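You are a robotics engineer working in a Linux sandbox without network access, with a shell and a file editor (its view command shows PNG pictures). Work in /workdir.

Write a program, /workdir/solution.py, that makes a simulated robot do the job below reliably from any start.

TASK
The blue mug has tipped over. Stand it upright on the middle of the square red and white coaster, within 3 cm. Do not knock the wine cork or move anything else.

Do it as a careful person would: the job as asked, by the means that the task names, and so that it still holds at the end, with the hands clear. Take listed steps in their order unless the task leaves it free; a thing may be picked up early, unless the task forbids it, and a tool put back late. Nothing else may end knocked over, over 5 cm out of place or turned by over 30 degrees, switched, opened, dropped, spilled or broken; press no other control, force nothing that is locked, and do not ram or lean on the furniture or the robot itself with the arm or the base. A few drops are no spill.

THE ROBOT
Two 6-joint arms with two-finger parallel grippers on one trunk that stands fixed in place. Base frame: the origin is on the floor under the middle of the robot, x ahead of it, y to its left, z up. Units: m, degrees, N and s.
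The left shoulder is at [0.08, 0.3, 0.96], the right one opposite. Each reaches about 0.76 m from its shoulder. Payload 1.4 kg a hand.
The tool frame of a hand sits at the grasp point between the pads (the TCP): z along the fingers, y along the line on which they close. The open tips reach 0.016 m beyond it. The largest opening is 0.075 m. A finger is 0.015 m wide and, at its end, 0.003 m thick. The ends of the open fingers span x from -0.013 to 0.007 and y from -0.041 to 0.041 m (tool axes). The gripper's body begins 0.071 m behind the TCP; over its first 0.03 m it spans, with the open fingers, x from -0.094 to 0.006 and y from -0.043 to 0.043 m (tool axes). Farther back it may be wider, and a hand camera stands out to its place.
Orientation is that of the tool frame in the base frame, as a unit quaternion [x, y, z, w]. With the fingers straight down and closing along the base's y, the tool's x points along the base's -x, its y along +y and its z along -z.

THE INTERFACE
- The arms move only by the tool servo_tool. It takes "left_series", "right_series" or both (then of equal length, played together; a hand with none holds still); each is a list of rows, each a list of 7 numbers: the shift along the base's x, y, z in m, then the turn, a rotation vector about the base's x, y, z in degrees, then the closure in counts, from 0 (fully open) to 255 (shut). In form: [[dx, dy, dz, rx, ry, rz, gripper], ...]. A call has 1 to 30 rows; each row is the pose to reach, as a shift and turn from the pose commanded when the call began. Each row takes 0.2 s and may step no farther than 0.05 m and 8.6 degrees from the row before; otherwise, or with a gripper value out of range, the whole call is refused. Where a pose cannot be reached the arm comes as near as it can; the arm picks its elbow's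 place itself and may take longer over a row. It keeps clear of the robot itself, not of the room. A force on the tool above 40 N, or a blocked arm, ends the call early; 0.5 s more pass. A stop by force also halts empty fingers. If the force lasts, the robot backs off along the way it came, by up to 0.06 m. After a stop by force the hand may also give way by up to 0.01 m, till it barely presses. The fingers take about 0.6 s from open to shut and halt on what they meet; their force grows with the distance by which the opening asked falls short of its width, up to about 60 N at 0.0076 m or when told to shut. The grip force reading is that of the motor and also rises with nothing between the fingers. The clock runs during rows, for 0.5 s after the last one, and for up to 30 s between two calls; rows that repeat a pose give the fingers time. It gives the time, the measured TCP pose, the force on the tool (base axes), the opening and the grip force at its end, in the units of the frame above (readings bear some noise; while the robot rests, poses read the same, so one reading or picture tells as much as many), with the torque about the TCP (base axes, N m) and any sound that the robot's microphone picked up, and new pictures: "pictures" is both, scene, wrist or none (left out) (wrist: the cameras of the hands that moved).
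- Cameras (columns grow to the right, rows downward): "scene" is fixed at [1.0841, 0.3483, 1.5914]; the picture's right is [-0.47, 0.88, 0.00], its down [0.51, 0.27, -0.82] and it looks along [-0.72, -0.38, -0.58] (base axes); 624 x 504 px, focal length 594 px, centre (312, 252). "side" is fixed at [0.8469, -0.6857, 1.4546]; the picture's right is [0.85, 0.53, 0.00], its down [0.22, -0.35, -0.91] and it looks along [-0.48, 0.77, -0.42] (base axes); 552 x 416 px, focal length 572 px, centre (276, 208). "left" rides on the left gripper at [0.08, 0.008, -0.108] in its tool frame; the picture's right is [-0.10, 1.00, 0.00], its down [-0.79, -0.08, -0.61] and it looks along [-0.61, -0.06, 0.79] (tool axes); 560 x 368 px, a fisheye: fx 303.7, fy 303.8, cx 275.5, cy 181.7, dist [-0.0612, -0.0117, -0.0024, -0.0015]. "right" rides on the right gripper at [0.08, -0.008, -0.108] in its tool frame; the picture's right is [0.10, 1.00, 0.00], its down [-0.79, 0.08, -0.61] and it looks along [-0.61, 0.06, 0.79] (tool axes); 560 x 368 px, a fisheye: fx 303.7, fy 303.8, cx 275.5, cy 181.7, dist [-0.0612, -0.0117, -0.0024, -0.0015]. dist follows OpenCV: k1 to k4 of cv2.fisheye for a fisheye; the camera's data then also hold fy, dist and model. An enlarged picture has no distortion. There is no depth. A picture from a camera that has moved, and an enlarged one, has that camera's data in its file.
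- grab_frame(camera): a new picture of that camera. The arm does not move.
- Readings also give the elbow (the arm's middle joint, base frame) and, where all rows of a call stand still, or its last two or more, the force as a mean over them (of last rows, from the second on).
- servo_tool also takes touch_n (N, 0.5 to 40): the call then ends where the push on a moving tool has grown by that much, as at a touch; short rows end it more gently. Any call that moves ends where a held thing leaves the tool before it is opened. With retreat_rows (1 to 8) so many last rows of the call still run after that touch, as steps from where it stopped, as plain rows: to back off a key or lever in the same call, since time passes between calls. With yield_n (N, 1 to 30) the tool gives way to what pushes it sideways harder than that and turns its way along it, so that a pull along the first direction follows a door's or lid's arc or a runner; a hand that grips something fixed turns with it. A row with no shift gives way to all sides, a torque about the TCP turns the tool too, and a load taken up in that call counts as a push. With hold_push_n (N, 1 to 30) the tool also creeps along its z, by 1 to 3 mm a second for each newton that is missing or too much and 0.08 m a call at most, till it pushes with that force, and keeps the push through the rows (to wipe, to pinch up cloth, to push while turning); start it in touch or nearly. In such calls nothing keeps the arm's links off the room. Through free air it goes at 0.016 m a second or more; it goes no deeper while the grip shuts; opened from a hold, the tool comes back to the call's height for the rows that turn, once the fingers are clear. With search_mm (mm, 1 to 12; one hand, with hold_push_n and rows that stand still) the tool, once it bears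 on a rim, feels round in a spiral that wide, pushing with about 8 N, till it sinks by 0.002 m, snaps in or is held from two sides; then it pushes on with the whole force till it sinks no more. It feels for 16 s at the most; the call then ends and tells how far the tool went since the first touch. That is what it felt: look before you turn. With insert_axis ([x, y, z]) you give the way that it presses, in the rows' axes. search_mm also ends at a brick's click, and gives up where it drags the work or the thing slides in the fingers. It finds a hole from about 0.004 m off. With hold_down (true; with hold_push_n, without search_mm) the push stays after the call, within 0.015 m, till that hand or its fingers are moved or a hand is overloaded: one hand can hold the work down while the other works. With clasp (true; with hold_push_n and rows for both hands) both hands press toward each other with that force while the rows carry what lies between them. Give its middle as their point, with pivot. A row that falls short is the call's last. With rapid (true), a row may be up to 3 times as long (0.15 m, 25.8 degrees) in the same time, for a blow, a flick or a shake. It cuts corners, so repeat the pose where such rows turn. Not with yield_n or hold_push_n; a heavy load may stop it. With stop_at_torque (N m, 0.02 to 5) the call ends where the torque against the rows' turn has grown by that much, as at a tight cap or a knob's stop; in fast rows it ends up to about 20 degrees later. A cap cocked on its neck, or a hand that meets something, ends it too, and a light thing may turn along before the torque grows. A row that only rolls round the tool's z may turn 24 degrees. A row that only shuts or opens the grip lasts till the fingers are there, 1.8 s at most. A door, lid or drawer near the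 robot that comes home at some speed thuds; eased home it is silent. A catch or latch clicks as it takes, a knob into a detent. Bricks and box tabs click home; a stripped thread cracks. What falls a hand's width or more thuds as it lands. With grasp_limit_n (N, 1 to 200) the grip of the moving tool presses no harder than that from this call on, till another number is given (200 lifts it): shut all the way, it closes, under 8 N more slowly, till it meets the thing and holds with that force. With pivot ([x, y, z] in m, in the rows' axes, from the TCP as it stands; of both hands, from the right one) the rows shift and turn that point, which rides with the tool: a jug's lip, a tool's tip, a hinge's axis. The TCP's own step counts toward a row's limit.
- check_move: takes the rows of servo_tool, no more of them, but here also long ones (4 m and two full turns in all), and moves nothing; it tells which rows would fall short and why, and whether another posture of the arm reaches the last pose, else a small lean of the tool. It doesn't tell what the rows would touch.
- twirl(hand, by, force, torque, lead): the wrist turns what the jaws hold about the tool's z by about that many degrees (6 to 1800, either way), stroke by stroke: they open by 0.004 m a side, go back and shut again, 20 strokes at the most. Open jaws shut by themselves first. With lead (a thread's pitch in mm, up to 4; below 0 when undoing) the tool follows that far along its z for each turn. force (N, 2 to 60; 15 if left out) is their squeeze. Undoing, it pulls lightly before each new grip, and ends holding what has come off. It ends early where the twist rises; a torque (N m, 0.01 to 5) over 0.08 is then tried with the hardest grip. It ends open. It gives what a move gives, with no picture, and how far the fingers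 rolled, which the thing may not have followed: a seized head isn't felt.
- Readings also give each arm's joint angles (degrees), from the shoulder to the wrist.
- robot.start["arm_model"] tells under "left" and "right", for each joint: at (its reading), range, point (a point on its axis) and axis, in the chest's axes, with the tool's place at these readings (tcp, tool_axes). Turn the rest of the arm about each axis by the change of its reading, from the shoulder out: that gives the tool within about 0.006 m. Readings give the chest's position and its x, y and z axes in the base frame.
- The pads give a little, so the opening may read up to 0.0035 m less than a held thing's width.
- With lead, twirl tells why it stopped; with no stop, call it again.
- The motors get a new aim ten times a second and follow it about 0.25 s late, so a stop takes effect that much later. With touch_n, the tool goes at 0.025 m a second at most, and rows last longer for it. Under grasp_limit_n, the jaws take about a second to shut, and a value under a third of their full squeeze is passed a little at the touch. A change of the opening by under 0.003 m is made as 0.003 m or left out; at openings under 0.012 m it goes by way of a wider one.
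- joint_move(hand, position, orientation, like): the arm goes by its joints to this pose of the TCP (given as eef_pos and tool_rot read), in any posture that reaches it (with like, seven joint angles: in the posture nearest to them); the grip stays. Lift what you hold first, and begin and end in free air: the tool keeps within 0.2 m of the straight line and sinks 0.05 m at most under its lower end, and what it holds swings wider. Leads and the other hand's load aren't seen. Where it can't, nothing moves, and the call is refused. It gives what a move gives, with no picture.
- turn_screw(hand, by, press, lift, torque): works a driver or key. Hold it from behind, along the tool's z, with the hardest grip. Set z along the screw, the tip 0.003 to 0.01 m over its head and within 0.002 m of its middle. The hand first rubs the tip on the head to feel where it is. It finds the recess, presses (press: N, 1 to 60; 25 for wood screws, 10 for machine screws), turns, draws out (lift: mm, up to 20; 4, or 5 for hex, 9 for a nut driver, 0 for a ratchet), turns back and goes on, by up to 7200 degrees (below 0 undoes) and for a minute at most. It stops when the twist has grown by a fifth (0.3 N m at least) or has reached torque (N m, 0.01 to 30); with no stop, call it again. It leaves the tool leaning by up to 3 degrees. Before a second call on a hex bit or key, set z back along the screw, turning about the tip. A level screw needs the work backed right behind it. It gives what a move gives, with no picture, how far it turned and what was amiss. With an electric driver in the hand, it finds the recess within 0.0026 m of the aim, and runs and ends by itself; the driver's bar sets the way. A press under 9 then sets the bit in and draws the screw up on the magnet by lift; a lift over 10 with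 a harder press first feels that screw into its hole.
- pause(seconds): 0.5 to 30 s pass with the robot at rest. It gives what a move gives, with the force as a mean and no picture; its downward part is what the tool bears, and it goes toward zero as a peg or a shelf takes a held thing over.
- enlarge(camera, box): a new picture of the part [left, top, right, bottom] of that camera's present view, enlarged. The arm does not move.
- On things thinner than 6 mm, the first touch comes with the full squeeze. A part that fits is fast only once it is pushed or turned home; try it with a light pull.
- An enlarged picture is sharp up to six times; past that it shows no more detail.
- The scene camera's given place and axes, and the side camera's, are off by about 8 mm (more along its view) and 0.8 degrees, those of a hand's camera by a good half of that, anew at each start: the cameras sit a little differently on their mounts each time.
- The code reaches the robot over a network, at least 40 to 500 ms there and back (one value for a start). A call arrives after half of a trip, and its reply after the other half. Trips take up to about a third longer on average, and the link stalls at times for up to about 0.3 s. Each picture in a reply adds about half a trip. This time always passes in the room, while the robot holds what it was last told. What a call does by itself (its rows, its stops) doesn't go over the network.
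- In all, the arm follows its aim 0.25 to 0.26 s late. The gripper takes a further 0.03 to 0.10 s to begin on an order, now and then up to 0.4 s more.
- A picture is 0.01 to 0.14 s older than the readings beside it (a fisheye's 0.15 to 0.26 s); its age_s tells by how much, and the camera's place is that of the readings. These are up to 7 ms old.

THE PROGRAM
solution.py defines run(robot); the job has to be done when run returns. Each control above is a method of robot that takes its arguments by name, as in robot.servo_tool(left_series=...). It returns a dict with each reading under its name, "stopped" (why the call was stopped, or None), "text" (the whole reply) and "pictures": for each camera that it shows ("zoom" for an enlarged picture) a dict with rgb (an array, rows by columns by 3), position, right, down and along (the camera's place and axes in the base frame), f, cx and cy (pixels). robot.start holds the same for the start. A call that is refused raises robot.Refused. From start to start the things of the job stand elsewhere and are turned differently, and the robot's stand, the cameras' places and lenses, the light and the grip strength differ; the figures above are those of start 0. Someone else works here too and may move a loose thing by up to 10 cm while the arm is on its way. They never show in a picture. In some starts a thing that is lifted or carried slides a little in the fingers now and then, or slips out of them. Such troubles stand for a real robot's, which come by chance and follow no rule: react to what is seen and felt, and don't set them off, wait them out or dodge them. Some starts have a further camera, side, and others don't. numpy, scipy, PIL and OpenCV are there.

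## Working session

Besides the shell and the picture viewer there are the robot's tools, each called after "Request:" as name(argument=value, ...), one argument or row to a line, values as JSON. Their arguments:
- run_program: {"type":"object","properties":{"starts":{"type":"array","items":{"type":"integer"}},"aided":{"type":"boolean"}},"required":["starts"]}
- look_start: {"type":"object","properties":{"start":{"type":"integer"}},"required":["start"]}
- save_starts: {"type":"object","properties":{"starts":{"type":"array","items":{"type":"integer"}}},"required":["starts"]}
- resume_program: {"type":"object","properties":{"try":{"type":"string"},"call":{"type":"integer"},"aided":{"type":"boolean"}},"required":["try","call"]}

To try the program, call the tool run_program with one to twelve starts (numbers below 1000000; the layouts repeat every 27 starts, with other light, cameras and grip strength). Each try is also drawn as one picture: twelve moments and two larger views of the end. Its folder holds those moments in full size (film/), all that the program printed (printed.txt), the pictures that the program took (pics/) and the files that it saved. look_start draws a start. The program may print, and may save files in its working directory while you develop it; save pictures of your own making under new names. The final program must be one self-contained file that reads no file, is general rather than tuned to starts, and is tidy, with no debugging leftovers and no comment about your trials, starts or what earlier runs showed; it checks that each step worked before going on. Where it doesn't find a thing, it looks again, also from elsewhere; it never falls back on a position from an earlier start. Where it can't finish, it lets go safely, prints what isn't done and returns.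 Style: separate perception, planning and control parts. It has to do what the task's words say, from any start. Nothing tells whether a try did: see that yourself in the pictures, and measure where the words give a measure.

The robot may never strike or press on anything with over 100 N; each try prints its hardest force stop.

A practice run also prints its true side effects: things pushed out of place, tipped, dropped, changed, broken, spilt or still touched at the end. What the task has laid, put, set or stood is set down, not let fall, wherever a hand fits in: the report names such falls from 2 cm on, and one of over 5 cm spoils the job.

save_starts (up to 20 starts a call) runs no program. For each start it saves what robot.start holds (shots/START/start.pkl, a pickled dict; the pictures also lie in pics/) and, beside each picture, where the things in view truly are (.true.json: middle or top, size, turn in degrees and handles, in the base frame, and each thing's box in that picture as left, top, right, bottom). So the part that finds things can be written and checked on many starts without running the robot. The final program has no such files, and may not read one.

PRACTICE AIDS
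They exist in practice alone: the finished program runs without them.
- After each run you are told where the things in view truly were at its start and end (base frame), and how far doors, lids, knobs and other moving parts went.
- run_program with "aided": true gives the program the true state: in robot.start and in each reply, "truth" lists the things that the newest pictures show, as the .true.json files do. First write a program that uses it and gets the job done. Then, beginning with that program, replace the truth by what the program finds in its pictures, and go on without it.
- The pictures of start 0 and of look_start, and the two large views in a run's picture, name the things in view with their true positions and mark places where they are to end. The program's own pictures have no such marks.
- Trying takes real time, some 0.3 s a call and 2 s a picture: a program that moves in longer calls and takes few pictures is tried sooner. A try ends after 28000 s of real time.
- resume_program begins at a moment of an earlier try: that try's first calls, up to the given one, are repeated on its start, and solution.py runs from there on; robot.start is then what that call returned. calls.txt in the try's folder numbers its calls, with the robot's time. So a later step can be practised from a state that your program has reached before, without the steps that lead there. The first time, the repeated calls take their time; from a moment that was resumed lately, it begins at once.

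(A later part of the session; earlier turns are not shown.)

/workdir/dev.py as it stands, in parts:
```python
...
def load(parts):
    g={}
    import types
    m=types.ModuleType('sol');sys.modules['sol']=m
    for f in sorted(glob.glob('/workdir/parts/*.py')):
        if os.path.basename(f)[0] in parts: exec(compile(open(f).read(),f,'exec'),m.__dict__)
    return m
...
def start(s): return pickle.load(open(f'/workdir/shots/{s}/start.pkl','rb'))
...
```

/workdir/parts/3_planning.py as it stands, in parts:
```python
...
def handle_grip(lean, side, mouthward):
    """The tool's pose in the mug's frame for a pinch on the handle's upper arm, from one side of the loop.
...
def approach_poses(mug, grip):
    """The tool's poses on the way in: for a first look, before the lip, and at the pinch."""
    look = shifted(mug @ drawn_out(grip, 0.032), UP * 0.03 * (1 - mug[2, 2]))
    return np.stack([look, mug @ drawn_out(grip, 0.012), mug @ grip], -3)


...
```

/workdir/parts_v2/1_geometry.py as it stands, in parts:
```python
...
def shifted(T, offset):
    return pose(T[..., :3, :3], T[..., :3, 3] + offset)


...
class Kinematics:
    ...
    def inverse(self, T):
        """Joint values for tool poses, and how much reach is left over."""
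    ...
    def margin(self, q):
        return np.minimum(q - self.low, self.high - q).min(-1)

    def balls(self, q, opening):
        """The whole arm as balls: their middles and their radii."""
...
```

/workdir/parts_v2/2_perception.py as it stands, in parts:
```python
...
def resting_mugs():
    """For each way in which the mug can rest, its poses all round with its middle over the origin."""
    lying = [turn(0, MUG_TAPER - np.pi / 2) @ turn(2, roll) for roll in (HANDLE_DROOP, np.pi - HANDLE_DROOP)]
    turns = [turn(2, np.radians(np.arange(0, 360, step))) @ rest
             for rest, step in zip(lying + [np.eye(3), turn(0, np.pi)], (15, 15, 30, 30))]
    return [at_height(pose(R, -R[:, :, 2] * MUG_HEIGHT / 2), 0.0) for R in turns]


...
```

```bash
cd /workdir && cat parts/2_perception.py
```

```text
# ======================================================================
# Perception
# ======================================================================

GRANITE = np.array([1.0, 0.8, 0.6])
BLUE = 0.13
MAP_CORNER, MAP_SIZE, MAP_STEP = np.array([0.28, -0.40]), np.array([0.64, 1.06]), 0.004

# How far a pose may be off before it is fitted: three shifts and three turns.
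AT_REST = np.array([0.02, 0.02, 0.002, 0.03, 0.03, 0.3])
PROPPED = np.repeat([0.015, 0.25], 3)
KNOWN = np.repeat([0.001, 0.01], 3)
IN_HAND = np.repeat([0.012, 0.1], 3)
HAND_READING = np.repeat([0.008, 0.035], 3)


def counter_grid(step=MAP_STEP, z=COUNTER):
    """Points on the part of the counter that the arms work on."""
    xy = MAP_CORNER + np.moveaxis(np.indices(np.round(MAP_SIZE / step).astype(int)), 0, -1) * step
    return np.dstack([xy, np.full(xy.shape[:2], z)])


def ramp(value, low, high):
    return np.clip((np.nan_to_num(value, nan=low) - low) / (high - low), 0, 1)


def blueness(red, green, blue):
    return (blue - np.maximum(red, green)) / (blue + 0.15)


def yellowness(red, green, blue):
    """Below zero for the granite's browns and greys, above for cork and green glass."""
    return np.log(green / red) - 0.55 * np.log(blue / green)


class View:
    """A white-balanced picture with the pose of its camera (x right, y down, z along).

    It takes over the balance and the pose correction of the view that it is like.
    """
    WIDEST = np.radians(66)

    def __init__(self, picture, like=None):
        rgb = picture["rgb"].astype(np.float32) + 2
        self.focal = np.array([picture["f"], picture.get("fy", picture["f"])])
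        self.centre = np.array([picture["cx"], picture["cy"]]) - 0.5
        self.dist = picture["dist"] if picture.get("model") == "fisheye" else None
        self.read = pose(frame(picture["along"], picture["right"]), picture["position"])
        self.pose = self.read if like is None else like.pose @ np.linalg.inv(like.read) @ self.read
        self.gain = self.white_balance(rgb) if like is None else like.gain
        self.rgb = rgb * self.gain
        self.blueness = blueness(*cv2.split(self.rgb))

    def white_balance(self, rgb):
        """The gains that give the granite its usual colour."""
        colours = self.sample(rgb, counter_grid()[40:110, 50:220]).reshape(-1, 3)
        brown = colours[(colours[:, 0] > 1.08 * colours[:, 1]) & (colours[:, 1] > 1.12 * colours[:, 2])]
        return np.float32(GRANITE / np.median(brown, axis=0) if len(brown) > 200 else np.full(3, 1 / 120))

    @property
    def eye(self):
        return self.pose[:3, 3]

    def bend(self, angle):
        return angle * np.polyval([*self.dist[::-1], 1], angle * angle)

    def project(self, points):
        """Pixels of points; far outside the picture for those behind the camera."""
        local = (points - self.eye) @ self.pose[:3, :3]
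        off_axis = np.hypot(local[..., 0], local[..., 1]) + 1e-9
        angle = np.arctan2(off_axis, local[..., 2])
        out = np.tan(angle) if self.dist is None else self.bend(angle)
        pixels = self.centre + self.focal * local[..., :2] * (out / off_axis)[..., None]
        return np.where((angle < self.WIDEST)[..., None], pixels, -1e4)

    def rays(self, pixels):
        flat = (pixels - self.centre) / self.focal
        out = np.linalg.norm(flat, axis=-1, keepdims=True) + 1e-9
        angles = np.linspace(0, self.WIDEST, 200)
        angle = np.arctan(out) if self.dist is None else np.interp(out, self.bend(angles), angles)
        return np.concatenate([flat / out * np.sin(angle), np.cos(angle)], -1) @ self.pose[:3, :3].T

    def on_level(self, pixels, z):
        """Where the rays of pixels meet a level plane."""
        rays = self.rays(pixels)
        return self.eye + rays * ((z - self.eye[2]) / np.minimum(rays[..., 2], -1e-3))[..., None]

    def sample(self, layer, points):
        """A layer's values at points; NaN outside the picture."""
        pixels = self.project(points).astype(np.float32).reshape(-1, 2)
        rows = np.resize(pixels, (len(pixels) // 1000 + 1, 1000, 2))
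        values = cv2.remap(layer, rows, None, cv2.INTER_LINEAR, borderValue=[np.nan] * 3)
        channels = layer.shape[2:]
        return values.reshape(-1, *channels)[:len(pixels)].reshape(points.shape[:-1] + channels)


# ---- Bringing the views into one frame by the counter's speckle ----

def speckle(view):
    """The counter's pattern as seen from straight above."""
    light = np.log(view.sample(view.rgb.sum(2), counter_grid(MAP_STEP / 2) - [MAP_STEP / 4, MAP_STEP / 4, 0]))
    light = cv2.resize(light, None, fx=0.5, fy=0.5, interpolation=cv2.INTER_AREA)
    detail = np.nan_to_num(cv2.GaussianBlur(light, (0, 0), 0.7) - cv2.GaussianBlur(light, (0, 0), 2.5))
    return detail / np.sqrt(cv2.GaussianBlur(detail ** 2, (0, 0), 4.0) + 0.03 ** 2)


def match_speckle(view, other, reach):
    """Pairs of pixels at which two views show the same spot of the counter."""
    half, reach, grid = 8, int(reach / MAP_STEP), counter_grid()
    A, B = speckle(view), np.pad(speckle(other), reach)
    here, there = [], []
    for i in range(half, A.shape[0] - half, half):
        for j in range(half, A.shape[1] - half, half):
            patch = A[i - half:i + half + 1, j - half:j + half + 1]
            if patch.std() > 0.6:
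                area = B[i - half:i + half + 2 * reach + 1, j - half:j + half + 2 * reach + 1]
                scores = cv2.matchTemplate(area, patch, cv2.TM_CCORR) / np.sum(patch ** 2)
                _, best, _, (dj, di) = cv2.minMaxLoc(scores)
                if best > 0.5 and 0 < min(di, dj) and max(di, dj) < 2 * reach:
                    peak = np.maximum(scores[di - 1:di + 2, dj - 1:dj + 2] - best / 2, 0)
                    fraction = np.array([peak.sum(1), peak.sum(0)]) @ [-1, 0, 1] / peak.sum()
                    shift = np.array([di, dj]) - reach + fraction
                    here.append(grid[i, j])
                    there.append(grid[i, j] + np.append(shift, 0) * MAP_STEP)
    return view.project(np.reshape(here, (-1, 3))), other.project(np.reshape(there, (-1, 3)))


def swing_into_place(view, others):
    """Turn a view about its camera so that most of the speckle agrees with the other views."""
    pairs = [(other, *match_speckle(view, other, 0.10)) for other in others]
    rays = np.vstack([view.rays(here) for _, here, _ in pairs])
    aims = np.vstack([unit(other.on_level(there, COUNTER) - view.eye) for other, _, there in pairs])
    agreed, rng = np.zeros(len(rays), bool), np.random.default_rng(0)
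    for _ in range(300 if len(rays) >= 10 else 0):
        pick = rng.choice(len(rays), 3, replace=False)
        swing = best_turn(rays[pick], aims[pick])
        close = np.linalg.norm(rays @ swing.T - aims, axis=1) < 0.02
        if np.trace(swing) > 1 + 2 * np.cos(np.radians(14)) and close.sum() > agreed.sum():
            agreed = close
    if agreed.sum() >= 10:
        view.pose = pose(best_turn(rays[agreed], aims[agreed]) @ view.pose[:3, :3], view.eye)


def adjust(views, reach):
    """Move the views, within their doubt, until they agree; gives each one's count of matches."""
    pairs = [(a, b, *match_speckle(a, b, reach)) for a, b in combinations(views, 2)]
    doubt = np.concatenate([np.repeat([0.008, 0.012 if view.dist is None else 0.05], 3) for view in views])

    def misses(changes):
        for view, change in zip(views, changes.reshape(-1, 6)):
            view.pose = nudged(view.read, change)
        return [np.clip(b.project(a.on_level(here, COUNTER)) - there, -50, 50) for a, b, here, there in pairs]

    def errors(changes):
        miss = np.vstack(misses(changes))
        return np.r_[(miss / np.sqrt(1 + np.sum(miss ** 2, 1, keepdims=True) / 4)).ravel(), changes / doubt]

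    start = np.concatenate([change_between(view.read, view.pose) for view in views])
    left_over = misses(least_squares(errors, start, x_scale=doubt, max_nfev=30).x)
    return [sum(np.sum(np.linalg.norm(miss, axis=1) < 1.5)
                for miss, pair in zip(left_over, pairs) if view in pair[:2]) for view in views]


def register(views):
    """Correct the poses of views by name; gives those that could be brought to agree."""
    every = list(views.values())
    for i in range(1, len(every)):
        swing_into_place(every[i], every[:i])
    for reach in (0.04, 0.02, 0.012):
        matches = adjust(every, reach)
    return {name: view for (name, view), count in zip(views.items(), matches) if count >= 25}


def bare_counter(views):
    """For each map point, the share of a mug's footprint where two views see the counter itself."""
    agreement = [cv2.GaussianBlur(a * b, (0, 0), 3.5) for a, b in combinations(map(speckle, views), 2)]
    return cv2.blur(np.float32(np.max(agreement, axis=0) > 0.4), (25, 25))


# ---- The mug ----

def beside_body(points, eyes):
    """Whether points of the mug's frame are seen clear of its body."""
    sight = unit((eyes - points) * [1, 1, 0])
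    return np.abs(np.cross(sight, points)[..., 2]) > MUG_RADIUS + 0.004


def mug_outline(eye):
    """Points on the border of the blue, and the ways out of it, for an eye in the mug's frame."""
    bearing = np.arctan2(eye[1], eye[0])
    half = np.arccos(min(MUG_RADIUS / np.hypot(eye[0], eye[1]), 1.0))
    heights = np.tile(np.linspace(0.012, 0.088, 14), 2)[:, None]
    flank = radial(bearing + half * np.repeat([-1, 1], 14))
    arc = radial(bearing + half * np.linspace(-0.9, 0.9, 18))

    wall = flank * (MUG_RADIUS - MUG_TAPER * (MUG_HEIGHT - heights)) + heights * UP
    rim = arc * (MUG_RADIUS - 0.0007) + (MUG_HEIGHT - 0.0008) * UP
    rim_out = unit(np.cross(np.cross(arc, UP), eye - rim))

    foot = arc * FOOT_RADIUS + FOOT_ROUNDING * UP
    foot_out = unit(np.cross(np.cross(UP, arc), eye - foot))
    bulge = np.hypot(foot_out[:, 2], np.maximum(np.sum(foot_out * arc, 1), 0))
    foot = foot + foot_out * FOOT_ROUNDING * bulge[:, None]

    loop = HANDLE_LINE[1:-1]
    loop_out = unit(np.cross(HANDLE_LINE[2:] - HANDLE_LINE[:-2], eye - loop))
    loop, loop_out = np.vstack([loop, loop]), np.vstack([loop_out, -loop_out])
    loop = loop + loop_out * np.linalg.norm(loop_out * HANDLE_HALF_WIDTHS, axis=1, keepdims=True)
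    clear = beside_body(loop, eye)
    return np.vstack([wall, rim, foot, loop[clear]]), np.vstack([flank, rim_out, foot_out, loop_out[clear]])


def measure_outline(view, mug, reach):
    """Outline points, their ways out, how far out the blue truly ends, and the noise of that."""
    points, outs = mug_outline(apply(np.linalg.inv(mug), view.eye[None])[0])
    points, outs = apply(mug, points), outs @ mug[:3, :3].T
    pixel = np.linalg.norm(points.mean(0) - view.eye) / view.focal[0]
    steps = np.linspace(-1, 1, 61) * (reach + 2 * pixel)
    blue = view.sample(view.blueness, points[:, None] + steps[:, None] * outs[:, None]) - BLUE
    inner, outer = blue[:, :-1], blue[:, 1:]
    ends = np.where((inner > 0) & (outer <= 0),
                    steps[:-1] + (steps[1] - steps[0]) * inner / np.maximum(inner - outer, 1e-6), np.inf)
    ends = ends[np.arange(len(ends)), np.abs(ends).argmin(1)]
    seen = np.isfinite(ends)
    return points[seen], outs[seen], ends[seen], np.hypot(0.6 * pixel, 0.0006)


def fit_mug(guess, doubt, views, own=None):
    """The mug's pose that fits its outlines best. The working hand's own view is moved to fit too."""
    middle, weights = pose(guess[:3, :3], mug_middle(guess)), 1 / np.r_[doubt, HAND_READING] ** 2
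    to_foot = pose(np.eye(3), -UP * MUG_HEIGHT / 2)
    camera = own.pose if own else None
    change = np.zeros(12)
    for reach in (0.024, 0.018, 0.012, 0.008, 0.005, 0.004, 0.003, 0.003):
        normal, pull = np.diag(weights), -weights * change
        now = nudged(middle, change[:6])
        for view in views + [own] if own else views:
            points, outs, ends, noise = measure_outline(view, now @ to_foot, reach)
            by_mug, by_camera = (np.hstack([outs, np.cross(points - origin, outs)])
                                 for origin in (now[:3, 3], view.eye))
            J = np.hstack([by_mug, -by_camera * (view is own)])
            trust = 0.25 / noise ** 2 / (1 + (ends / (0.4 * reach + noise)) ** 2) ** 2
            normal, pull = normal + (J.T * trust) @ J, pull + (J.T * trust) @ ends
        change += np.linalg.solve(normal, pull)
        if own:
            own.pose = nudged(camera, change[6:])
    return nudged(middle, change[:6]) @ to_foot


def mug_evidence(view, mugs):
    """How much of each supposed mug a view bears out, and how much of it lies in the picture.

    Both count in side views of the mug. The wall and the handle must be blue,
    the mouth pale and the foot tan.
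    """
    wall = np.vstack([circle(MUG_RADIUS - 0.001, z, 16) for z in np.linspace(0.009, 0.086, 5)])
    disc = np.vstack([circle(0.026, 0, 8), circle(0.01, 0, 2)])
    body, loop = np.vstack([wall, disc + UP * MUG_HEIGHT, disc]), HANDLE_LINE[1:-1]
    faces = np.vstack([unit(wall * [1, 1, 0]) * np.pi / len(wall), [UP * 0.04] * 10, [-UP * 0.04] * 10])
    paleness = np.repeat([0, 1, -0.5, 0], [len(wall), 10, 10, len(loop)])
    eyes = apply(np.linalg.inv(mugs), view.eye[None])
    share = np.hstack([np.maximum(np.sum(unit(eyes - body) * faces, -1), 0), 0.025 * beside_body(loop, eyes)])
    red, green, blue = np.moveaxis(view.sample(view.rgb, apply(mugs, np.vstack([body, loop]))), -1, 0)
    is_blue = np.tanh((blueness(red, green, blue) - BLUE) / 0.08)
    is_pale = np.tanh((green / red - 0.868) / 0.03)
    fits = np.where(paleness == 0, is_blue, np.where(is_blue > 0, -1, paleness * is_pale))
    return np.nansum(share * fits, 1), np.sum(share * np.isfinite(red), 1)


def support(views, mugs):
    """The evidence of all views; one in which the mug is hidden counts as none."""
    return sum(np.maximum(mug_evidence(view, np.asarray(mugs))[0], 0) for view in views)


def merit(views, mug):
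    """A fitted mug's support, and about as much again where its outlines are met closely."""
    outlines = [measure_outline(view, mug, 0.003) for view in views]
    met = sum(np.exp(-(ends / noise) ** 2).sum() for _, _, ends, noise in outlines)
    return support(views, [mug])[0] + met / 70


def shows_mug(view, mug):
    evidence, in_picture = np.ravel(mug_evidence(view, mug[None]))
    return in_picture > 0.12 and evidence > 0.55 * in_picture


def resting_mugs():
    """For each way in which the mug can rest, its poses all round with its middle over the origin."""
    lying = [turn(0, MUG_TAPER - np.pi / 2) @ turn(2, roll) for roll in (HANDLE_DROOP, np.pi - HANDLE_DROOP)]
    turns = [turn(2, np.radians(np.arange(0, 360, step))) @ rest
             for rest, step in zip(lying + [np.eye(3), turn(0, np.pi)], (15, 15, 30, 30))]
    return [at_height(pose(R, -R[:, :, 2] * MUG_HEIGHT / 2), 0.0) for R in turns]


def blue_spots(views):
    """Places on the counter where some view shows a patch of the mug's blue."""
    spots = []
    for view in views:
        _, _, stats, middles = cv2.connectedComponentsWithStats(np.uint8(view.blueness > 1.6 * BLUE))
        for pixels, spot in zip(stats[1:, cv2.CC_STAT_AREA], view.on_level(middles[1:], COUNTER + 0.045)):
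            area = pixels * (np.linalg.norm(spot - view.eye) / view.focal[0]) ** 2
            on_map = np.all(np.abs(spot[:2] - MAP_CORNER - MAP_SIZE / 2) < MAP_SIZE / 2)
            if 0.0008 < area < 0.02 and on_map and all(np.linalg.norm(spot - s) > 0.025 for s in spots):
                spots.append(spot)
    return [spot * [1, 1, 0] for spot in spots]


def find_mug(views):
    """The resting mug's pose, or None. It counts as propped up only where that fits clearly better."""
    def best(mugs):
        return max(mugs, key=lambda mug: merit(views, mug))

    offsets = np.vstack([circle(0, 0, 1), circle(0.012, 0, 6), circle(0.024, 0, 12)])
    fitted = []
    for spot, resting in product(blue_spots(views), resting_mugs()):
        mugs = shifted(resting[:, None], spot + offsets)
        scores = support(views, mugs.reshape(-1, 4, 4)).reshape(mugs.shape[:2])
        for i in np.argsort(-scores.max(1))[:len(resting) // 8]:
            fitted.append(fit_mug(mugs[i, scores[i].argmax()], AT_REST, views))
    if not fitted:
        return None
    flat, propped = best(fitted), best(fit_mug(mug, PROPPED, views) for mug in fitted)
    for _ in range(2):
        propped = best([propped, fit_mug(propped @ END_OVER_END, PROPPED, views)])
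    mug = propped if merit(views, propped) > merit(views, flat) + 0.7 else flat
    return mug if support(views, [mug])[0] > 0.5 else None


def find_held_mug(guess, views, own):
    """The held mug's pose, also if it has slid down the fingers, and the hand's view moved to fit."""
    fits = []
    for slide in (0.0, 0.018):
        moved = copy(own)
        mug = fit_mug(shifted(guess, -slide * guess[:3, 2]), IN_HAND, views, moved)
        fits.append((support(views + [moved], [mug])[0] - 3 * slide, mug, moved))
    return max(fits, key=lambda fit: fit[0])[1:]


# ---- The coaster and what stands in the way ----

def find_coaster(views):
    """The coaster's middle, by its red ring on white as seen from above, or None."""
    step = 0.002
    grid = counter_grid(step, COUNTER + COASTER_THICKNESS)
    reds = whites = 0
    for view in views:
        red, green, blue = np.moveaxis(view.sample(view.rgb, grid), -1, 0)
        reds = reds + ramp((red + blue / 2 - 1.5 * green) / (red + 0.3), 0.08, 0.3)
        whites = whites + ramp(np.minimum(green, blue / 0.85), 0.9, 1.4)
    offsets = np.moveaxis(np.mgrid[-36:37, -36:37], 0, -1) * step
    scores = 0
    for yaw in np.radians(np.arange(0, 90, 5)):
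        local = np.abs(offsets @ turn(2, yaw)[:2, :2])
        from_edge = local.max(-1) - COASTER_SIDE / 2
        from_ring = np.abs(np.linalg.norm(np.maximum(local - 0.029, 0), axis=-1) - 0.0095)
        ring, beside = from_ring < 0.0025, (from_ring > 0.004) & (from_ring < 0.008)
        card, outside = beside & (from_edge < 0), (from_edge > 0.002) & (from_edge < 0.008)
        red, white = (np.maximum(cv2.filter2D(layer, -1, np.float32(a / a.sum() - b / b.sum())), 0)
                      for layer, a, b in ((reds, ring, beside), (whites, card, outside)))
        scores = np.maximum(scores, np.sqrt(red * white))
    best = np.unravel_index(scores.argmax(), scores.shape)
    return grid[best][:2] if scores[best] > 0.5 else None


def find_uprights(views, colour, radius, levels, top, least):
    """The likeliest places at which a round thing of this colour stands out; each view scores up to 1."""
    grid, scores = counter_grid(), 0
    across, beyond = (radius - 0.006) * np.linspace(-1, 1, 5), radius + 0.008
    for view in views:
        layer = cv2.GaussianBlur(colour(*cv2.split(view.rgb)), (0, 0), 0.7)
        away = unit((grid - view.eye) * [1, 1, 0])
        aside = np.cross(away, UP)
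        body, *around = (
            np.nan_to_num(view.sample(layer, np.array(
                [grid + aside * side + away * depth + UP * z for side in sides for z in heights]))).mean(0)
            for sides, heights, depth in ((across, levels, 0), ([-beyond], levels, 0), ([beyond], levels, 0),
                                          (across, [-0.004], -beyond), (across, [top + 0.004], beyond)))
        scores = scores + np.maximum(body - np.max(around, axis=0), 0)
    window = np.ones((2 * int(2 * beyond / MAP_STEP) + 1,) * 2)
    peaks = (scores >= cv2.dilate(scores, window)) & (scores > max(0.75 * scores.max(), least))
    return grid[peaks][:, :2]


def find_corks(views):
    """The cork, and whatever looks as much like it, as posts (x, y, radius, top)."""
    def cream(red, green, blue):
        return ramp(-np.abs(yellowness(red, green, blue) - 0.08), -0.11, -0.04) * ramp(green, 0.4, 0.65)

    places = find_uprights(views, cream, CORK_RADIUS, (0.008, 0.019, 0.03), CORK_HEIGHT, 1.2)
    return [(x, y, CORK_RADIUS, COUNTER + CORK_HEIGHT) for x, y in places]


def find_bottles(views):
    """The wine bottle as posts (x, y, radius, top)."""
    def olive(red, green, blue):
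        return ramp(yellowness(red, green, blue), -0.02, 0.06) * ramp(-green, -1.1, -0.8)

    places = find_uprights(views, olive, BOTTLE_RADIUS, np.linspace(0.015, 0.19, 6), BOTTLE_HEIGHT, 0.95)
    return [(x, y, radius, COUNTER + top) for x, y in places
            for radius, top in ((BOTTLE_RADIUS, BOTTLE_SHOULDER), (BOTTLE_NECK, BOTTLE_HEIGHT))]


def find_fruit(views):
    """The lemon and the lime on the board as posts (x, y, radius, top)."""
    def citrus(red, green, blue):
        return ramp(yellowness(red, green, blue), 0.25, 0.5) * ramp(green, 0.6, 0.9)

    places = find_uprights(views, citrus, 0.8 * FRUIT_RADIUS, (0.04, 0.05, 0.06), FRUIT_TOP, 0.9)
    return [(x, y, FRUIT_RADIUS, COUNTER + FRUIT_TOP) for x, y in places]


@dataclass
class Layout:
    """What has been seen on the counter."""
    mug: np.ndarray
    coaster: np.ndarray
    corks: list
    bottles: list
    fruit: list
    bare: np.ndarray

    @property
    def posts(self):
        return self.corks + self.bottles + self.fruit

    @property
    def front(self):
        """The x of the counter's front edge."""
        profile = np.percentile(self.bare, 85, axis=1)
        return MAP_CORNER[0] + MAP_STEP * np.argmax(profile > 0.6)

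    def bareness(self, points):
        cells = ((points[..., :2] - MAP_CORNER) / MAP_STEP).astype(int)
        cells = np.clip(cells, 0, np.array(self.bare.shape) - 1)
        return self.bare[cells[..., 0], cells[..., 1]]

    def refresh_mug(self, views):
        """Take note of a resting mug that is no longer where it was; True if so."""
        seen = find_mug(views)
        if seen is None or np.subtract(*support(views, [seen, self.mug])) < 0.15:
            return False
        shift = np.linalg.norm(mug_middle(seen) - mug_middle(self.mug))
        moved = shift > 0.008 or seen[:3, 2] @ self.mug[:3, 2] < 0.98
        if moved:
            self.mug = seen
        return moved

    def refresh_coaster(self, views):
        """Take note of a moved coaster; True if it has moved."""
        seen = find_coaster(views)
        moved = seen is not None and np.linalg.norm(seen - self.coaster) > 0.008
        if moved:
            self.coaster = seen
        return moved

    def refresh_corks(self, views):
        """Take note of corks in new places; gives them."""
        news = [seen for seen in find_corks(views)
                if all(np.linalg.norm(np.subtract(seen, known)) > 0.025 for known in self.corks)]
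        self.corks += news
        return news


class Eyes:
    """The robot's cameras, with the corrections that the latest survey gave them."""

    def __init__(self, robot):
        self.robot = robot
        self.fixed = [name for name in robot.start["pictures"] if name not in HANDS]
        self.known, self.steady = {}, []

    def first_glance(self):
        """Roughly where the start's pictures show the mug and the coaster."""
        views = [View(self.robot.start["pictures"][name]) for name in self.fixed]
        mug = find_mug(views)
        places = [None if mug is None else mug_middle(mug)[:2], find_coaster(views)]
        return [place for place in places if place is not None]

    def picture(self, camera):
        return self.robot.grab_frame(camera=camera)["pictures"][camera]

    def survey(self):
        """The layout as all cameras show it, or None if the mug or the coaster isn't seen."""
        self.known = {name: View(self.picture(name)) for name in (*self.fixed, *HANDS)}
        self.steady = register(self.known)
        views = list(self.steady.values())
        if len(views) < 2:
            return None
        mug, coaster = find_mug(views), find_coaster(views)
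        if mug is None or coaster is None:
            return None
        return Layout(mug, coaster, find_corks(views), find_bottles(views), find_fruit(views),
                      bare_counter(views))

    def watch(self, working):
        """New views of the cameras that have kept still since the survey."""
        return [View(self.picture(name), self.known[name]) for name in self.steady if name != working]

    def own_view(self, arm):
        """A new view of the working hand's camera, placed where the hand is thought to be."""
        view = View(self.picture(arm.hand), self.known[arm.hand])
        view.pose = arm.tool @ np.linalg.inv(arm.reading) @ view.read
        return view
```

```bash
cd /workdir && cat dev.py | head -60; cat > t_y.py <<'E'
from dev import *
S=load('01234')
class Rb:start=start(11)
arms=[S.Arm(Rb,h) for h in S.HANDS]
print(np.degrees([arms[0].kin.low,arms[0].kin.high]).round())
rest=S.resting_mugs()
for (x,y,b) in[(.733,-.078,-14),(.642,-.132,-41),(.673,-.15,-44),(.58,-.08,0)]:
  for fam in(0,1):
    M=min(rest[fam],key=lambda M:abs((np.degrees(np.arctan2(M[1,2],M[0,2]))-b+180)%360-180))
    M=S.shifted(M,[x,y,0])
    print((x,y,b),'handle',M[:3,0].round(2))
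    side=1 if M[2,1]>0 else -1
    for a in arms:
      for mw in(-15,0,15,30,-30):
        g=S.handle_grip(0,side,np.radians(mw))
        ap=S.approach_poses(M,g)
        q,sp=a.kin.inverse(ap)
        mid,rad=a.kin.balls(q,S.ENTRY_OPENING)
        print('   ',a.hand,mw,'z',ap[2,:3,2].round(2),'q',np.degrees(q[2]).round(),'margin',np.degrees(a.kin.margin(q)).round(),'spare',sp.round(3),'clear',((mid[...,2]-rad).min(-1)-S.COUNTER).round(3))
E
python3 t_y.py
```

```text
"""development helpers"""
import json,glob,pickle,sys,os
import numpy as np
np.set_printoptions(precision=4,suppress=True,linewidth=170)
def load(parts):
    g={}
    import types
    m=types.ModuleType('sol');sys.modules['sol']=m
    for f in sorted(glob.glob('/workdir/parts/*.py')):
        if os.path.basename(f)[0] in parts: exec(compile(open(f).read(),f,'exec'),m.__dict__)
    return m
def truth(s):
    T={}
    for f in glob.glob(f'/workdir/shots/{s}/pics/*.true.json'):
        for t in json.load(open(f))['things']: T[t['name']]=t
    return T
def start(s): return pickle.load(open(f'/workdir/shots/{s}/start.pkl','rb'))
def true_mug(t):
    from scipy.optimize import least_squares
    from scipy.spatial.transform import Rotation as Rot
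    c=np.array(t['centre']);h=np.array(t['handles'][0])-c;best=None
    def res(e):
        R=Rot.from_euler('ZYX',e).as_matrix()
        return np.r_[(R@[0.0538,0,0.008]-h)/0.0007,(np.degrees(np.arccos(np.clip(R[2,2],-1,1)))-t['tilt'])/0.4,np.degrees(e[0]-np.radians(t['yaw']))/0.4,(np.abs(R[2])@[0.116,0.078,0.095]-t['foot_top_z'][1]+t['foot_top_z'][0])/0.001]
    p=-np.arcsin(np.clip(h[2]/0.0544,-1,1))
    for r in(1,-1):
        o=least_squares(res,[np.radians(t['yaw']),p*.9,r*np.radians(max(t['tilt'],1))*.9])
        if best is None or o.cost<best.cost:best=o
    R=Rot.from_euler('ZYX',best.x).as_matrix();T=np.eye(4);T[:3,:3]=R;T[:3,3]=c-R@[0.019,0,0.0475];return T
def true_posts(T,o=None):
    if o is None:o=np.array(T['wooden board']['centre'][:2])-[0.57,-0.37]
    c=T['wine cork']['centre']
    return [(0.754+o[0],0.07+o[1],0.038,1.12),(0.754+o[0],0.07+o[1],0.016,1.2),(c[0],c[1],0.011,0.938)]
def run_pics(folder):
    """[(number, camera, picture)] of a run"""
    import cv2
    out=[]
    for f in sorted(glob.glob(folder+'/pics/*.png')):
        n,cam=os.path.basename(f)[:-4].split('_',1);p=json.load(open(f[:-4]+'.json'));p['rgb']=cv2.imread(f)[...,::-1];out.append((int(n),cam,p))
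    return out
def first_survey(folder,hide=()):
    P=[p for p in run_pics(folder) if p[0]>0][:4]
    return {c:p for n,c,p in P if c not in hide}
[[-173.  -88.  -88.  -88.  -88. -118.]
 [ 148.  118.   85.   88.   88.  118.]]
(0.733, -0.078, -14) handle [-0.23 -0.87 -0.44]
    left -15 z [-0.13  0.47 -0.87] q [-38.  80. -76. 110.  17.  60.] margin [-26. -24. -22.] spare [-0.449 -0.428 -0.406] clear [-0.034 -0.056 -0.067]
    left 0 z [ 0.13  0.42 -0.9 ] q [-39.  79. -76.  98.  24.  63.] margin [-15. -12. -10.] spare [-0.383 -0.366 -0.35 ] clear [-0.024 -0.047 -0.059]
    left 15 z [ 0.37  0.34 -0.86] q [-41.  79. -76.  84.  30.  69.] margin [-2.  2.  4.] spare [-0.311 -0.297 -0.288] clear [-0.017 -0.043 -0.057]
    left 30 z [ 0.59  0.23 -0.77] q [-42.  79. -76.  67.  35.  77.] margin [12. 12. 12.] spare [-0.233 -0.223 -0.221] clear [-0.003 -0.032 -0.047]
    left -30 z [-0.37  0.49 -0.79] q [-37.  82. -76. 121.  10.  58.] margin [-37. -34. -33.] spare [-0.508 -0.484 -0.454] clear [-0.036 -0.056 -0.066]
    right -15 z [-0.13  0.47 -0.87] q [  4.  77. -76.  96.  29. 103.] margin [-14. -10.  -8.] spare [-0.221 -0.207 -0.2  ] clear [ 0.001 -0.028 -0.043]
    right 0 z [ 0.13  0.42 -0.9 ] q [  5.  75. -76.  81.  24. 112.] margin [-0.  4.  6.] spare [-0.146 -0.136 -0.136] clear [ 0.024 -0.008 -0.027]
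    right 15 z [ 0.37  0.34 -0.86] q [  7.  75. -76.  66.  17. 119.] margin [ 2.  1. -1.] spare [-0.07  -0.064 -0.073] clear [ 0.042  0.005 -0.018]
    right 30 z [ 0.59  0.23 -0.77] q [  9.  76. -76.  51.   8. 124.] margin [-3. -4. -6.] spare [ 0.005  0.004 -0.016] clear [ 0.061  0.017 -0.009]
    right -30 z [-0.37  0.49 -0.79] q [  3.  80. -76. 110.  31.  94.] margin [-29. -25. -22.] spare [-0.293 -0.275 -0.26 ] clear [-0.012 -0.038 -0.052]
(0.733, -0.078, -14) handle [ 0.24  0.87 -0.44]
    left -15 z [-0.35 -0.35 -0.87] q [-17.  79. -76. 102. -26. -85.] margin [-19. -16. -14.] spare [-0.355 -0.339 -0.326] clear [-0.023 -0.047 -0.06 ]
    left 0 z [-0.1  -0.43 -0.9 ] q [-17.  78. -76.  87. -26. -92.] margin [-5. -1.  1.] spare [-0.278 -0.266 -0.26 ] clear [-0.007 -0.034 -0.048]
    left 15 z [ 0.15 -0.48 -0.86] q [ -17.   77.  -76.   70.  -24. -100.] margin [11. 12. 12.] spare [-0.197 -0.189 -0.191] clear [ 0.006 -0.024 -0.042]
    left 30 z [ 0.4  -0.5  -0.77] q [ -18.   78.  -76.   53.  -21. -107.] margin [12. 12. 11.] spare [-0.113 -0.112 -0.125] clear [ 0.025 -0.01  -0.031]
    left -30 z [-0.57 -0.24 -0.79] q [-18.  81. -76. 116. -24. -79.] margin [-33. -30. -28.] spare [-0.426 -0.406 -0.384] clear [-0.029 -0.051 -0.063]
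    right -15 z [-0.35 -0.35 -0.87] q [ 24.  80. -76. 114. -10. -45.] margin [-30. -27. -26.] spare [-0.429 -0.406 -0.379] clear [-0.031 -0.053 -0.063]
    right 0 z [-0.1  -0.43 -0.9 ] q [ 26.  79. -76. 105. -20. -45.] margin [-21. -18. -17.] spare [-0.377 -0.356 -0.335] clear [-0.022 -0.045 -0.057]
    right 15 z [ 0.15 -0.48 -0.86] q [ 29.  78. -76.  94. -30. -48.] margin [-12.  -8.  -6.] spare [-0.321 -0.302 -0.285] clear [-0.019 -0.043 -0.056]
    right 30 z [ 0.4  -0.5  -0.77] q [ 30.  79. -76.  81. -39. -54.] margin [-0.  4.  7.] spare [-0.259 -0.242 -0.229] clear [-0.009 -0.036 -0.05 ]
    right -30 z [-0.57 -0.24 -0.79] q [ 22.  82. -76. 122.  -1. -45.] margin [-38. -36. -34.] spare [-0.476 -0.45  -0.417] clear [-0.032 -0.053 -0.063]
(0.642, -0.132, -41) handle [-0.63 -0.64 -0.44]
    left -15 z [ 0.13  0.47 -0.87] q [-49.  79. -76. 105.  24.  79.] margin [-22. -19. -17.] spare [-0.333 -0.316 -0.3  ] clear [-0.019 -0.044 -0.057]
    left 0 z [ 0.32  0.3  -0.9 ] q [-49.  77. -76.  90.  26.  85.] margin [-9. -5. -2.] spare [-0.259 -0.244 -0.236] clear [-0.003 -0.03  -0.045]
    left 15 z [ 0.49  0.11 -0.86] q [-49.  77. -76.  74.  26.  92.] margin [ 7. 11. 12.] spare [-0.178 -0.168 -0.167] clear [ 0.01  -0.02  -0.038]
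    left 30 z [ 0.63 -0.09 -0.77] q [-49.  78. -76.  56.  25. 100.] margin [12. 12. 12.] spare [-0.094 -0.089 -0.099] clear [ 0.03  -0.006 -0.027]
    left -30 z [-0.08  0.61 -0.79] q [-48.  81. -76. 118.  21.  73.] margin [-35. -32. -30.] spare [-0.402 -0.38  -0.356] clear [-0.026 -0.048 -0.06 ]
    right -15 z [ 0.13  0.47 -0.87] q [ -0.  72. -76.  86.  28. 133.] margin [-10. -12. -15.] spare [-0.015 -0.002 -0.003] clear [0.063 0.024 0.001]
    right 0 z [ 0.32  0.3  -0.9 ] q [  3.  47. -29.  51.  16. 141.] margin [-20. -21. -23.] spare [0.041 0.051 0.044] clear [0.075 0.031 0.007]
    right 15 z [ 0.49  0.11 -0.86] q [  8.  37. -10.  32.   2. 147.] margin [-27. -28. -29.] spare [0.092 0.099 0.084] clear [0.068 0.024 0.001]
    right 30 z [ 0.63 -0.09 -0.77] q [ 13.  33.   2.  17. -14. 150.] margin [-33. -33. -32.] spare [0.136 0.138 0.116] clear [ 0.061  0.017 -0.006]
    right -30 z [-0.08  0.61 -0.79] q [ -3.  75. -76.  99.  37. 122.] margin [-21. -15. -11.] spare [-0.076 -0.061 -0.055] clear [ 0.035  0.001 -0.019]
(0.642, -0.132, -41) handle [ 0.64  0.63 -0.44]
    left -15 z [-0.47 -0.13 -0.87] q [-26.  80. -76. 109. -19. -64.] margin [-26. -23. -21.] spare [-0.388 -0.367 -0.347] clear [-0.026 -0.049 -0.061]
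    left 0 z [-0.3  -0.32 -0.9 ] q [-25.  78. -76.  97. -25. -68.] margin [-14. -11.  -9.] spare [-0.32  -0.302 -0.288] clear [-0.014 -0.039 -0.052]
    left 15 z [-0.11 -0.49 -0.86] q [-24.  78. -76.  82. -30. -74.] margin [-1.  3.  6.] spare [-0.245 -0.231 -0.224] clear [-0.005 -0.033 -0.047]
    left 30 z [ 0.09 -0.63 -0.77] q [-24.  78. -76.  64. -33. -82.] margin [12. 12. 12.] spare [-0.165 -0.156 -0.156] clear [ 0.011 -0.02  -0.037]
    left -30 z [-0.61  0.08 -0.79] q [-28.  82. -76. 121. -13. -61.] margin [-37. -34. -33.] spare [-0.449 -0.426 -0.397] clear [-0.03  -0.052 -0.062]
    right -15 z [-0.47 -0.13 -0.87] q [ 17.  79. -76. 116.   1. -25.] margin [-32. -30. -28.] spare [-0.355 -0.329 -0.299] clear [-0.02  -0.043 -0.054]
    right 0 z [-0.3  -0.32 -0.9 ] q [ 20.  78. -76. 111. -11. -22.] margin [-28. -25. -23.] spare [-0.327 -0.303 -0.276] clear [-0.013 -0.037 -0.048]
    right 15 z [-0.11 -0.49 -0.86] q [ 23.  78. -76. 107. -24. -21.] margin [-24. -21. -19.] spare [-0.297 -0.274 -0.249] clear [-0.013 -0.038 -0.05 ]
    right 30 z [ 0.09 -0.63 -0.77] q [ 26.  79. -76. 101. -37. -21.] margin [-20. -16. -13.] spare [-0.266 -0.243 -0.218] clear [-0.01  -0.035 -0.047]
    right -30 z [-0.61  0.08 -0.79] q [ 14.  81. -76. 122.  13. -28.] margin [-37. -35. -34.] spare [-0.382 -0.353 -0.318] clear [-0.022 -0.045 -0.055]
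(0.673, -0.15, -44) handle [-0.63 -0.64 -0.44]
    left -15 z [ 0.13  0.47 -0.87] q [-48.  79. -76. 104.  24.  79.] margin [-21. -18. -16.] spare [-0.365 -0.348 -0.333] clear [-0.024 -0.048 -0.06 ]
    left 0 z [ 0.32  0.3  -0.9 ] q [-49.  78. -76.  89.  26.  86.] margin [-7. -4. -1.] spare [-0.29  -0.276 -0.268] clear [-0.009 -0.035 -0.05 ]
    left 15 z [ 0.49  0.11 -0.86] q [-49.  77. -76.  73.  26.  93.] margin [ 8. 12. 12.] spare [-0.209 -0.199 -0.199] clear [ 0.003 -0.026 -0.043]
    left 30 z [ 0.63 -0.09 -0.77] q [-48.  78. -76.  55.  24. 101.] margin [12. 12. 12.] spare [-0.125 -0.121 -0.132] clear [ 0.022 -0.012 -0.032]
    left -30 z [-0.08  0.61 -0.79] q [-47.  81. -76. 117.  21.  74.] margin [-34. -31. -29.] spare [-0.434 -0.413 -0.39 ] clear [-0.03  -0.052 -0.063]
    right -15 z [ 0.13  0.47 -0.87] q [ -2.  73. -76.  86.  28. 131.] margin [ -8. -10. -13.] spare [-0.046 -0.034 -0.034] clear [ 0.051  0.014 -0.008]
    right 0 z [ 0.32  0.3  -0.9 ] q [  1.  58. -49.  61.  17. 139.] margin [-18. -19. -21.] spare [0.013 0.022 0.014] clear [0.075 0.031 0.007]
    right 15 z [ 0.49  0.11 -0.86] q [  5.  44. -22.  37.   3. 145.] margin [-25. -26. -27.] spare [0.066 0.072 0.057] clear [0.068 0.024 0.001]
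    right 30 z [ 0.63 -0.09 -0.77] q [ 10.  39.  -7.  20. -12. 148.] margin [-30. -30. -30.] spare [0.114 0.114 0.092] clear [ 0.061  0.017 -0.006]
    right -30 z [-0.08  0.61 -0.79] q [ -4.  76. -76.  99.  37. 120.] margin [-21. -15. -11.] spare [-0.108 -0.093 -0.087] clear [ 0.026 -0.007 -0.026]
(0.673, -0.15, -44) handle [ 0.64  0.63 -0.44]
    left -15 z [-0.47 -0.13 -0.87] q [-27.  80. -76. 109. -19. -64.] margin [-25. -23. -21.] spare [-0.422 -0.402 -0.382] clear [-0.031 -0.053 -0.065]
    left 0 z [-0.3  -0.32 -0.9 ] q [-25.  79. -76.  96. -25. -68.] margin [-13. -10.  -8.] spare [-0.354 -0.337 -0.323] clear [-0.02  -0.044 -0.056]
    left 15 z [-0.11 -0.49 -0.86] q [-24.  78. -76.  81. -29. -75.] margin [0. 4. 7.] spare [-0.279 -0.265 -0.258] clear [-0.012 -0.038 -0.052]
    left 30 z [ 0.09 -0.63 -0.77] q [-24.  79. -76.  64. -33. -83.] margin [12. 12. 12.] spare [-0.198 -0.19  -0.19 ] clear [ 0.004 -0.026 -0.042]
    left -30 z [-0.61  0.08 -0.79] q [-28.  82. -76. 121. -13. -62.] margin [-36. -34. -33.] spare [-0.484 -0.461 -0.432] clear [-0.034 -0.055 -0.065]
    right -15 z [-0.47 -0.13 -0.87] q [ 15.  80. -76. 116.  -0. -26.] margin [-32. -29. -28.] spare [-0.379 -0.354 -0.324] clear [-0.024 -0.046 -0.057]
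    right 0 z [-0.3  -0.32 -0.9 ] q [ 18.  79. -76. 111. -12. -24.] margin [-27. -24. -23.] spare [-0.349 -0.325 -0.299] clear [-0.017 -0.04  -0.051]
    right 15 z [-0.11 -0.49 -0.86] q [ 21.  78. -76. 105. -25. -23.] margin [-22. -19. -17.] spare [-0.317 -0.293 -0.269] clear [-0.017 -0.041 -0.053]
    right 30 z [ 0.09 -0.63 -0.77] q [ 24.  79. -76.  99. -38. -24.] margin [-18. -14. -11.] spare [-0.282 -0.26  -0.236] clear [-0.013 -0.038 -0.05 ]
    right -30 z [-0.61  0.08 -0.79] q [ 12.  81. -76. 122.  12. -30.] margin [-37. -35. -34.] spare [-0.408 -0.38  -0.344] clear [-0.025 -0.047 -0.057]
(0.58, -0.08, 0) handle [ 0.01 -0.9  -0.44]
    left -15 z [-0.24  0.42 -0.87] q [-42.  79. -76. 115.   9.  42.] margin [-31. -28. -27.] spare [-0.371 -0.347 -0.32 ] clear [-0.023 -0.046 -0.057]
    left 0 z [ 0.01  0.44 -0.9 ] q [-45.  78. -76. 106.  19.  42.] margin [-23. -20. -18.] spare [-0.323 -0.301 -0.279] clear [-0.013 -0.038 -0.05 ]
    left 15 z [ 0.27  0.42 -0.86] q [-47.  78. -76.  97.  29.  44.] margin [-15. -11.  -9.] spare [-0.27  -0.25  -0.232] clear [-0.01  -0.036 -0.049]
    left 30 z [ 0.51  0.38 -0.77] q [-49.  78. -76.  85.  39.  49.] margin [-5. -0.  3.] spare [-0.213 -0.194 -0.179] clear [-0.001 -0.028 -0.042]
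    left -30 z [-0.49  0.38 -0.79] q [-40.  81. -76. 123.  -1.  43.] margin [-39. -36. -35.] spare [-0.416 -0.389 -0.355] clear [-0.026 -0.048 -0.058]
    right -15 z [-0.24  0.42 -0.87] q [  6.  75. -76. 104.  26.  89.] margin [-24. -19. -16.] spare [-0.137 -0.118 -0.104] clear [ 0.022 -0.009 -0.025]
    right 0 z [ 0.01  0.44 -0.9 ] q [  6.  73. -76.  90.  26.  96.] margin [-10.  -5.  -2.] spare [-0.063 -0.046 -0.04 ] clear [ 0.05   0.015 -0.004]
    right 15 z [ 0.27  0.42 -0.86] q [  7.  53. -38.  55.  23. 104.] margin [18. 17. 14.] spare [0.016 0.029 0.028] clear [0.068 0.024 0.001]
    right 30 z [ 0.51  0.38 -0.77] q [  8.  38.  -6.  22.  18. 111.] margin [11. 10.  7.] spare [0.098 0.105 0.093] clear [ 0.061  0.017 -0.006]
    right -30 z [-0.49  0.38 -0.79] q [  6.  78. -76. 117.  25.  82.] margin [-36. -32. -29.] spare [-0.205 -0.183 -0.161] clear [ 0.005 -0.023 -0.037]
(0.58, -0.08, 0) handle [ 0.01  0.9  -0.44]
    left -15 z [-0.24 -0.42 -0.87] q [ -20.   76.  -76.   96.  -29. -105.] margin [-16. -11.  -8.] spare [-0.152 -0.137 -0.13 ] clear [ 0.017 -0.014 -0.031]
    left 0 z [ 0.01 -0.44 -0.9 ] q [ -21.   74.  -76.   82.  -24. -114.] margin [-2.  3.  4.] spare [-0.079 -0.067 -0.067] clear [ 0.044  0.009 -0.011]
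    left 15 z [ 0.27 -0.42 -0.86] q [ -23.   73.  -76.   67.  -16. -120.] margin [ 1. -1. -2.] spare [-0.004  0.004 -0.005] clear [ 0.065  0.024 -0.001]
    left 30 z [ 0.51 -0.38 -0.77] q [ -26.   49.  -25.   27.   -7. -125.] margin [-5. -6. -7.] spare [0.07  0.071 0.051] clear [ 0.061  0.017 -0.006]
    left -30 z [-0.49 -0.38 -0.79] q [-19.  79. -76. 111. -31. -96.] margin [-30. -26. -23.] spare [-0.223 -0.205 -0.189] clear [ 0.    -0.028 -0.042]
    right -15 z [-0.24 -0.42 -0.87] q [ 32.  78. -76. 115. -13. -51.] margin [-31. -28. -27.] spare [-0.273 -0.249 -0.223] clear [-0.007 -0.032 -0.045]
    right 0 z [ 0.01 -0.44 -0.9 ] q [ 35.  76. -76. 105. -22. -52.] margin [-23. -19. -17.] spare [-0.217 -0.195 -0.175] clear [ 0.007 -0.02  -0.034]
    right 15 z [ 0.27 -0.42 -0.86] q [ 37.  75. -76.  93. -30. -56.] margin [-13.  -8.  -5.] spare [-0.156 -0.136 -0.12 ] clear [ 0.015 -0.014 -0.029]
    right 30 z [ 0.51 -0.38 -0.77] q [ 39.  76. -76.  79. -38. -62.] margin [-1.  5.  9.] spare [-0.089 -0.071 -0.06 ] clear [ 0.03  -0.003 -0.02 ]
    right -30 z [-0.49 -0.38 -0.79] q [ 30.  80. -76. 124.  -5. -51.] margin [-40. -37. -36.] spare [-0.324 -0.297 -0.264] clear [-0.014 -0.038 -0.049]
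```

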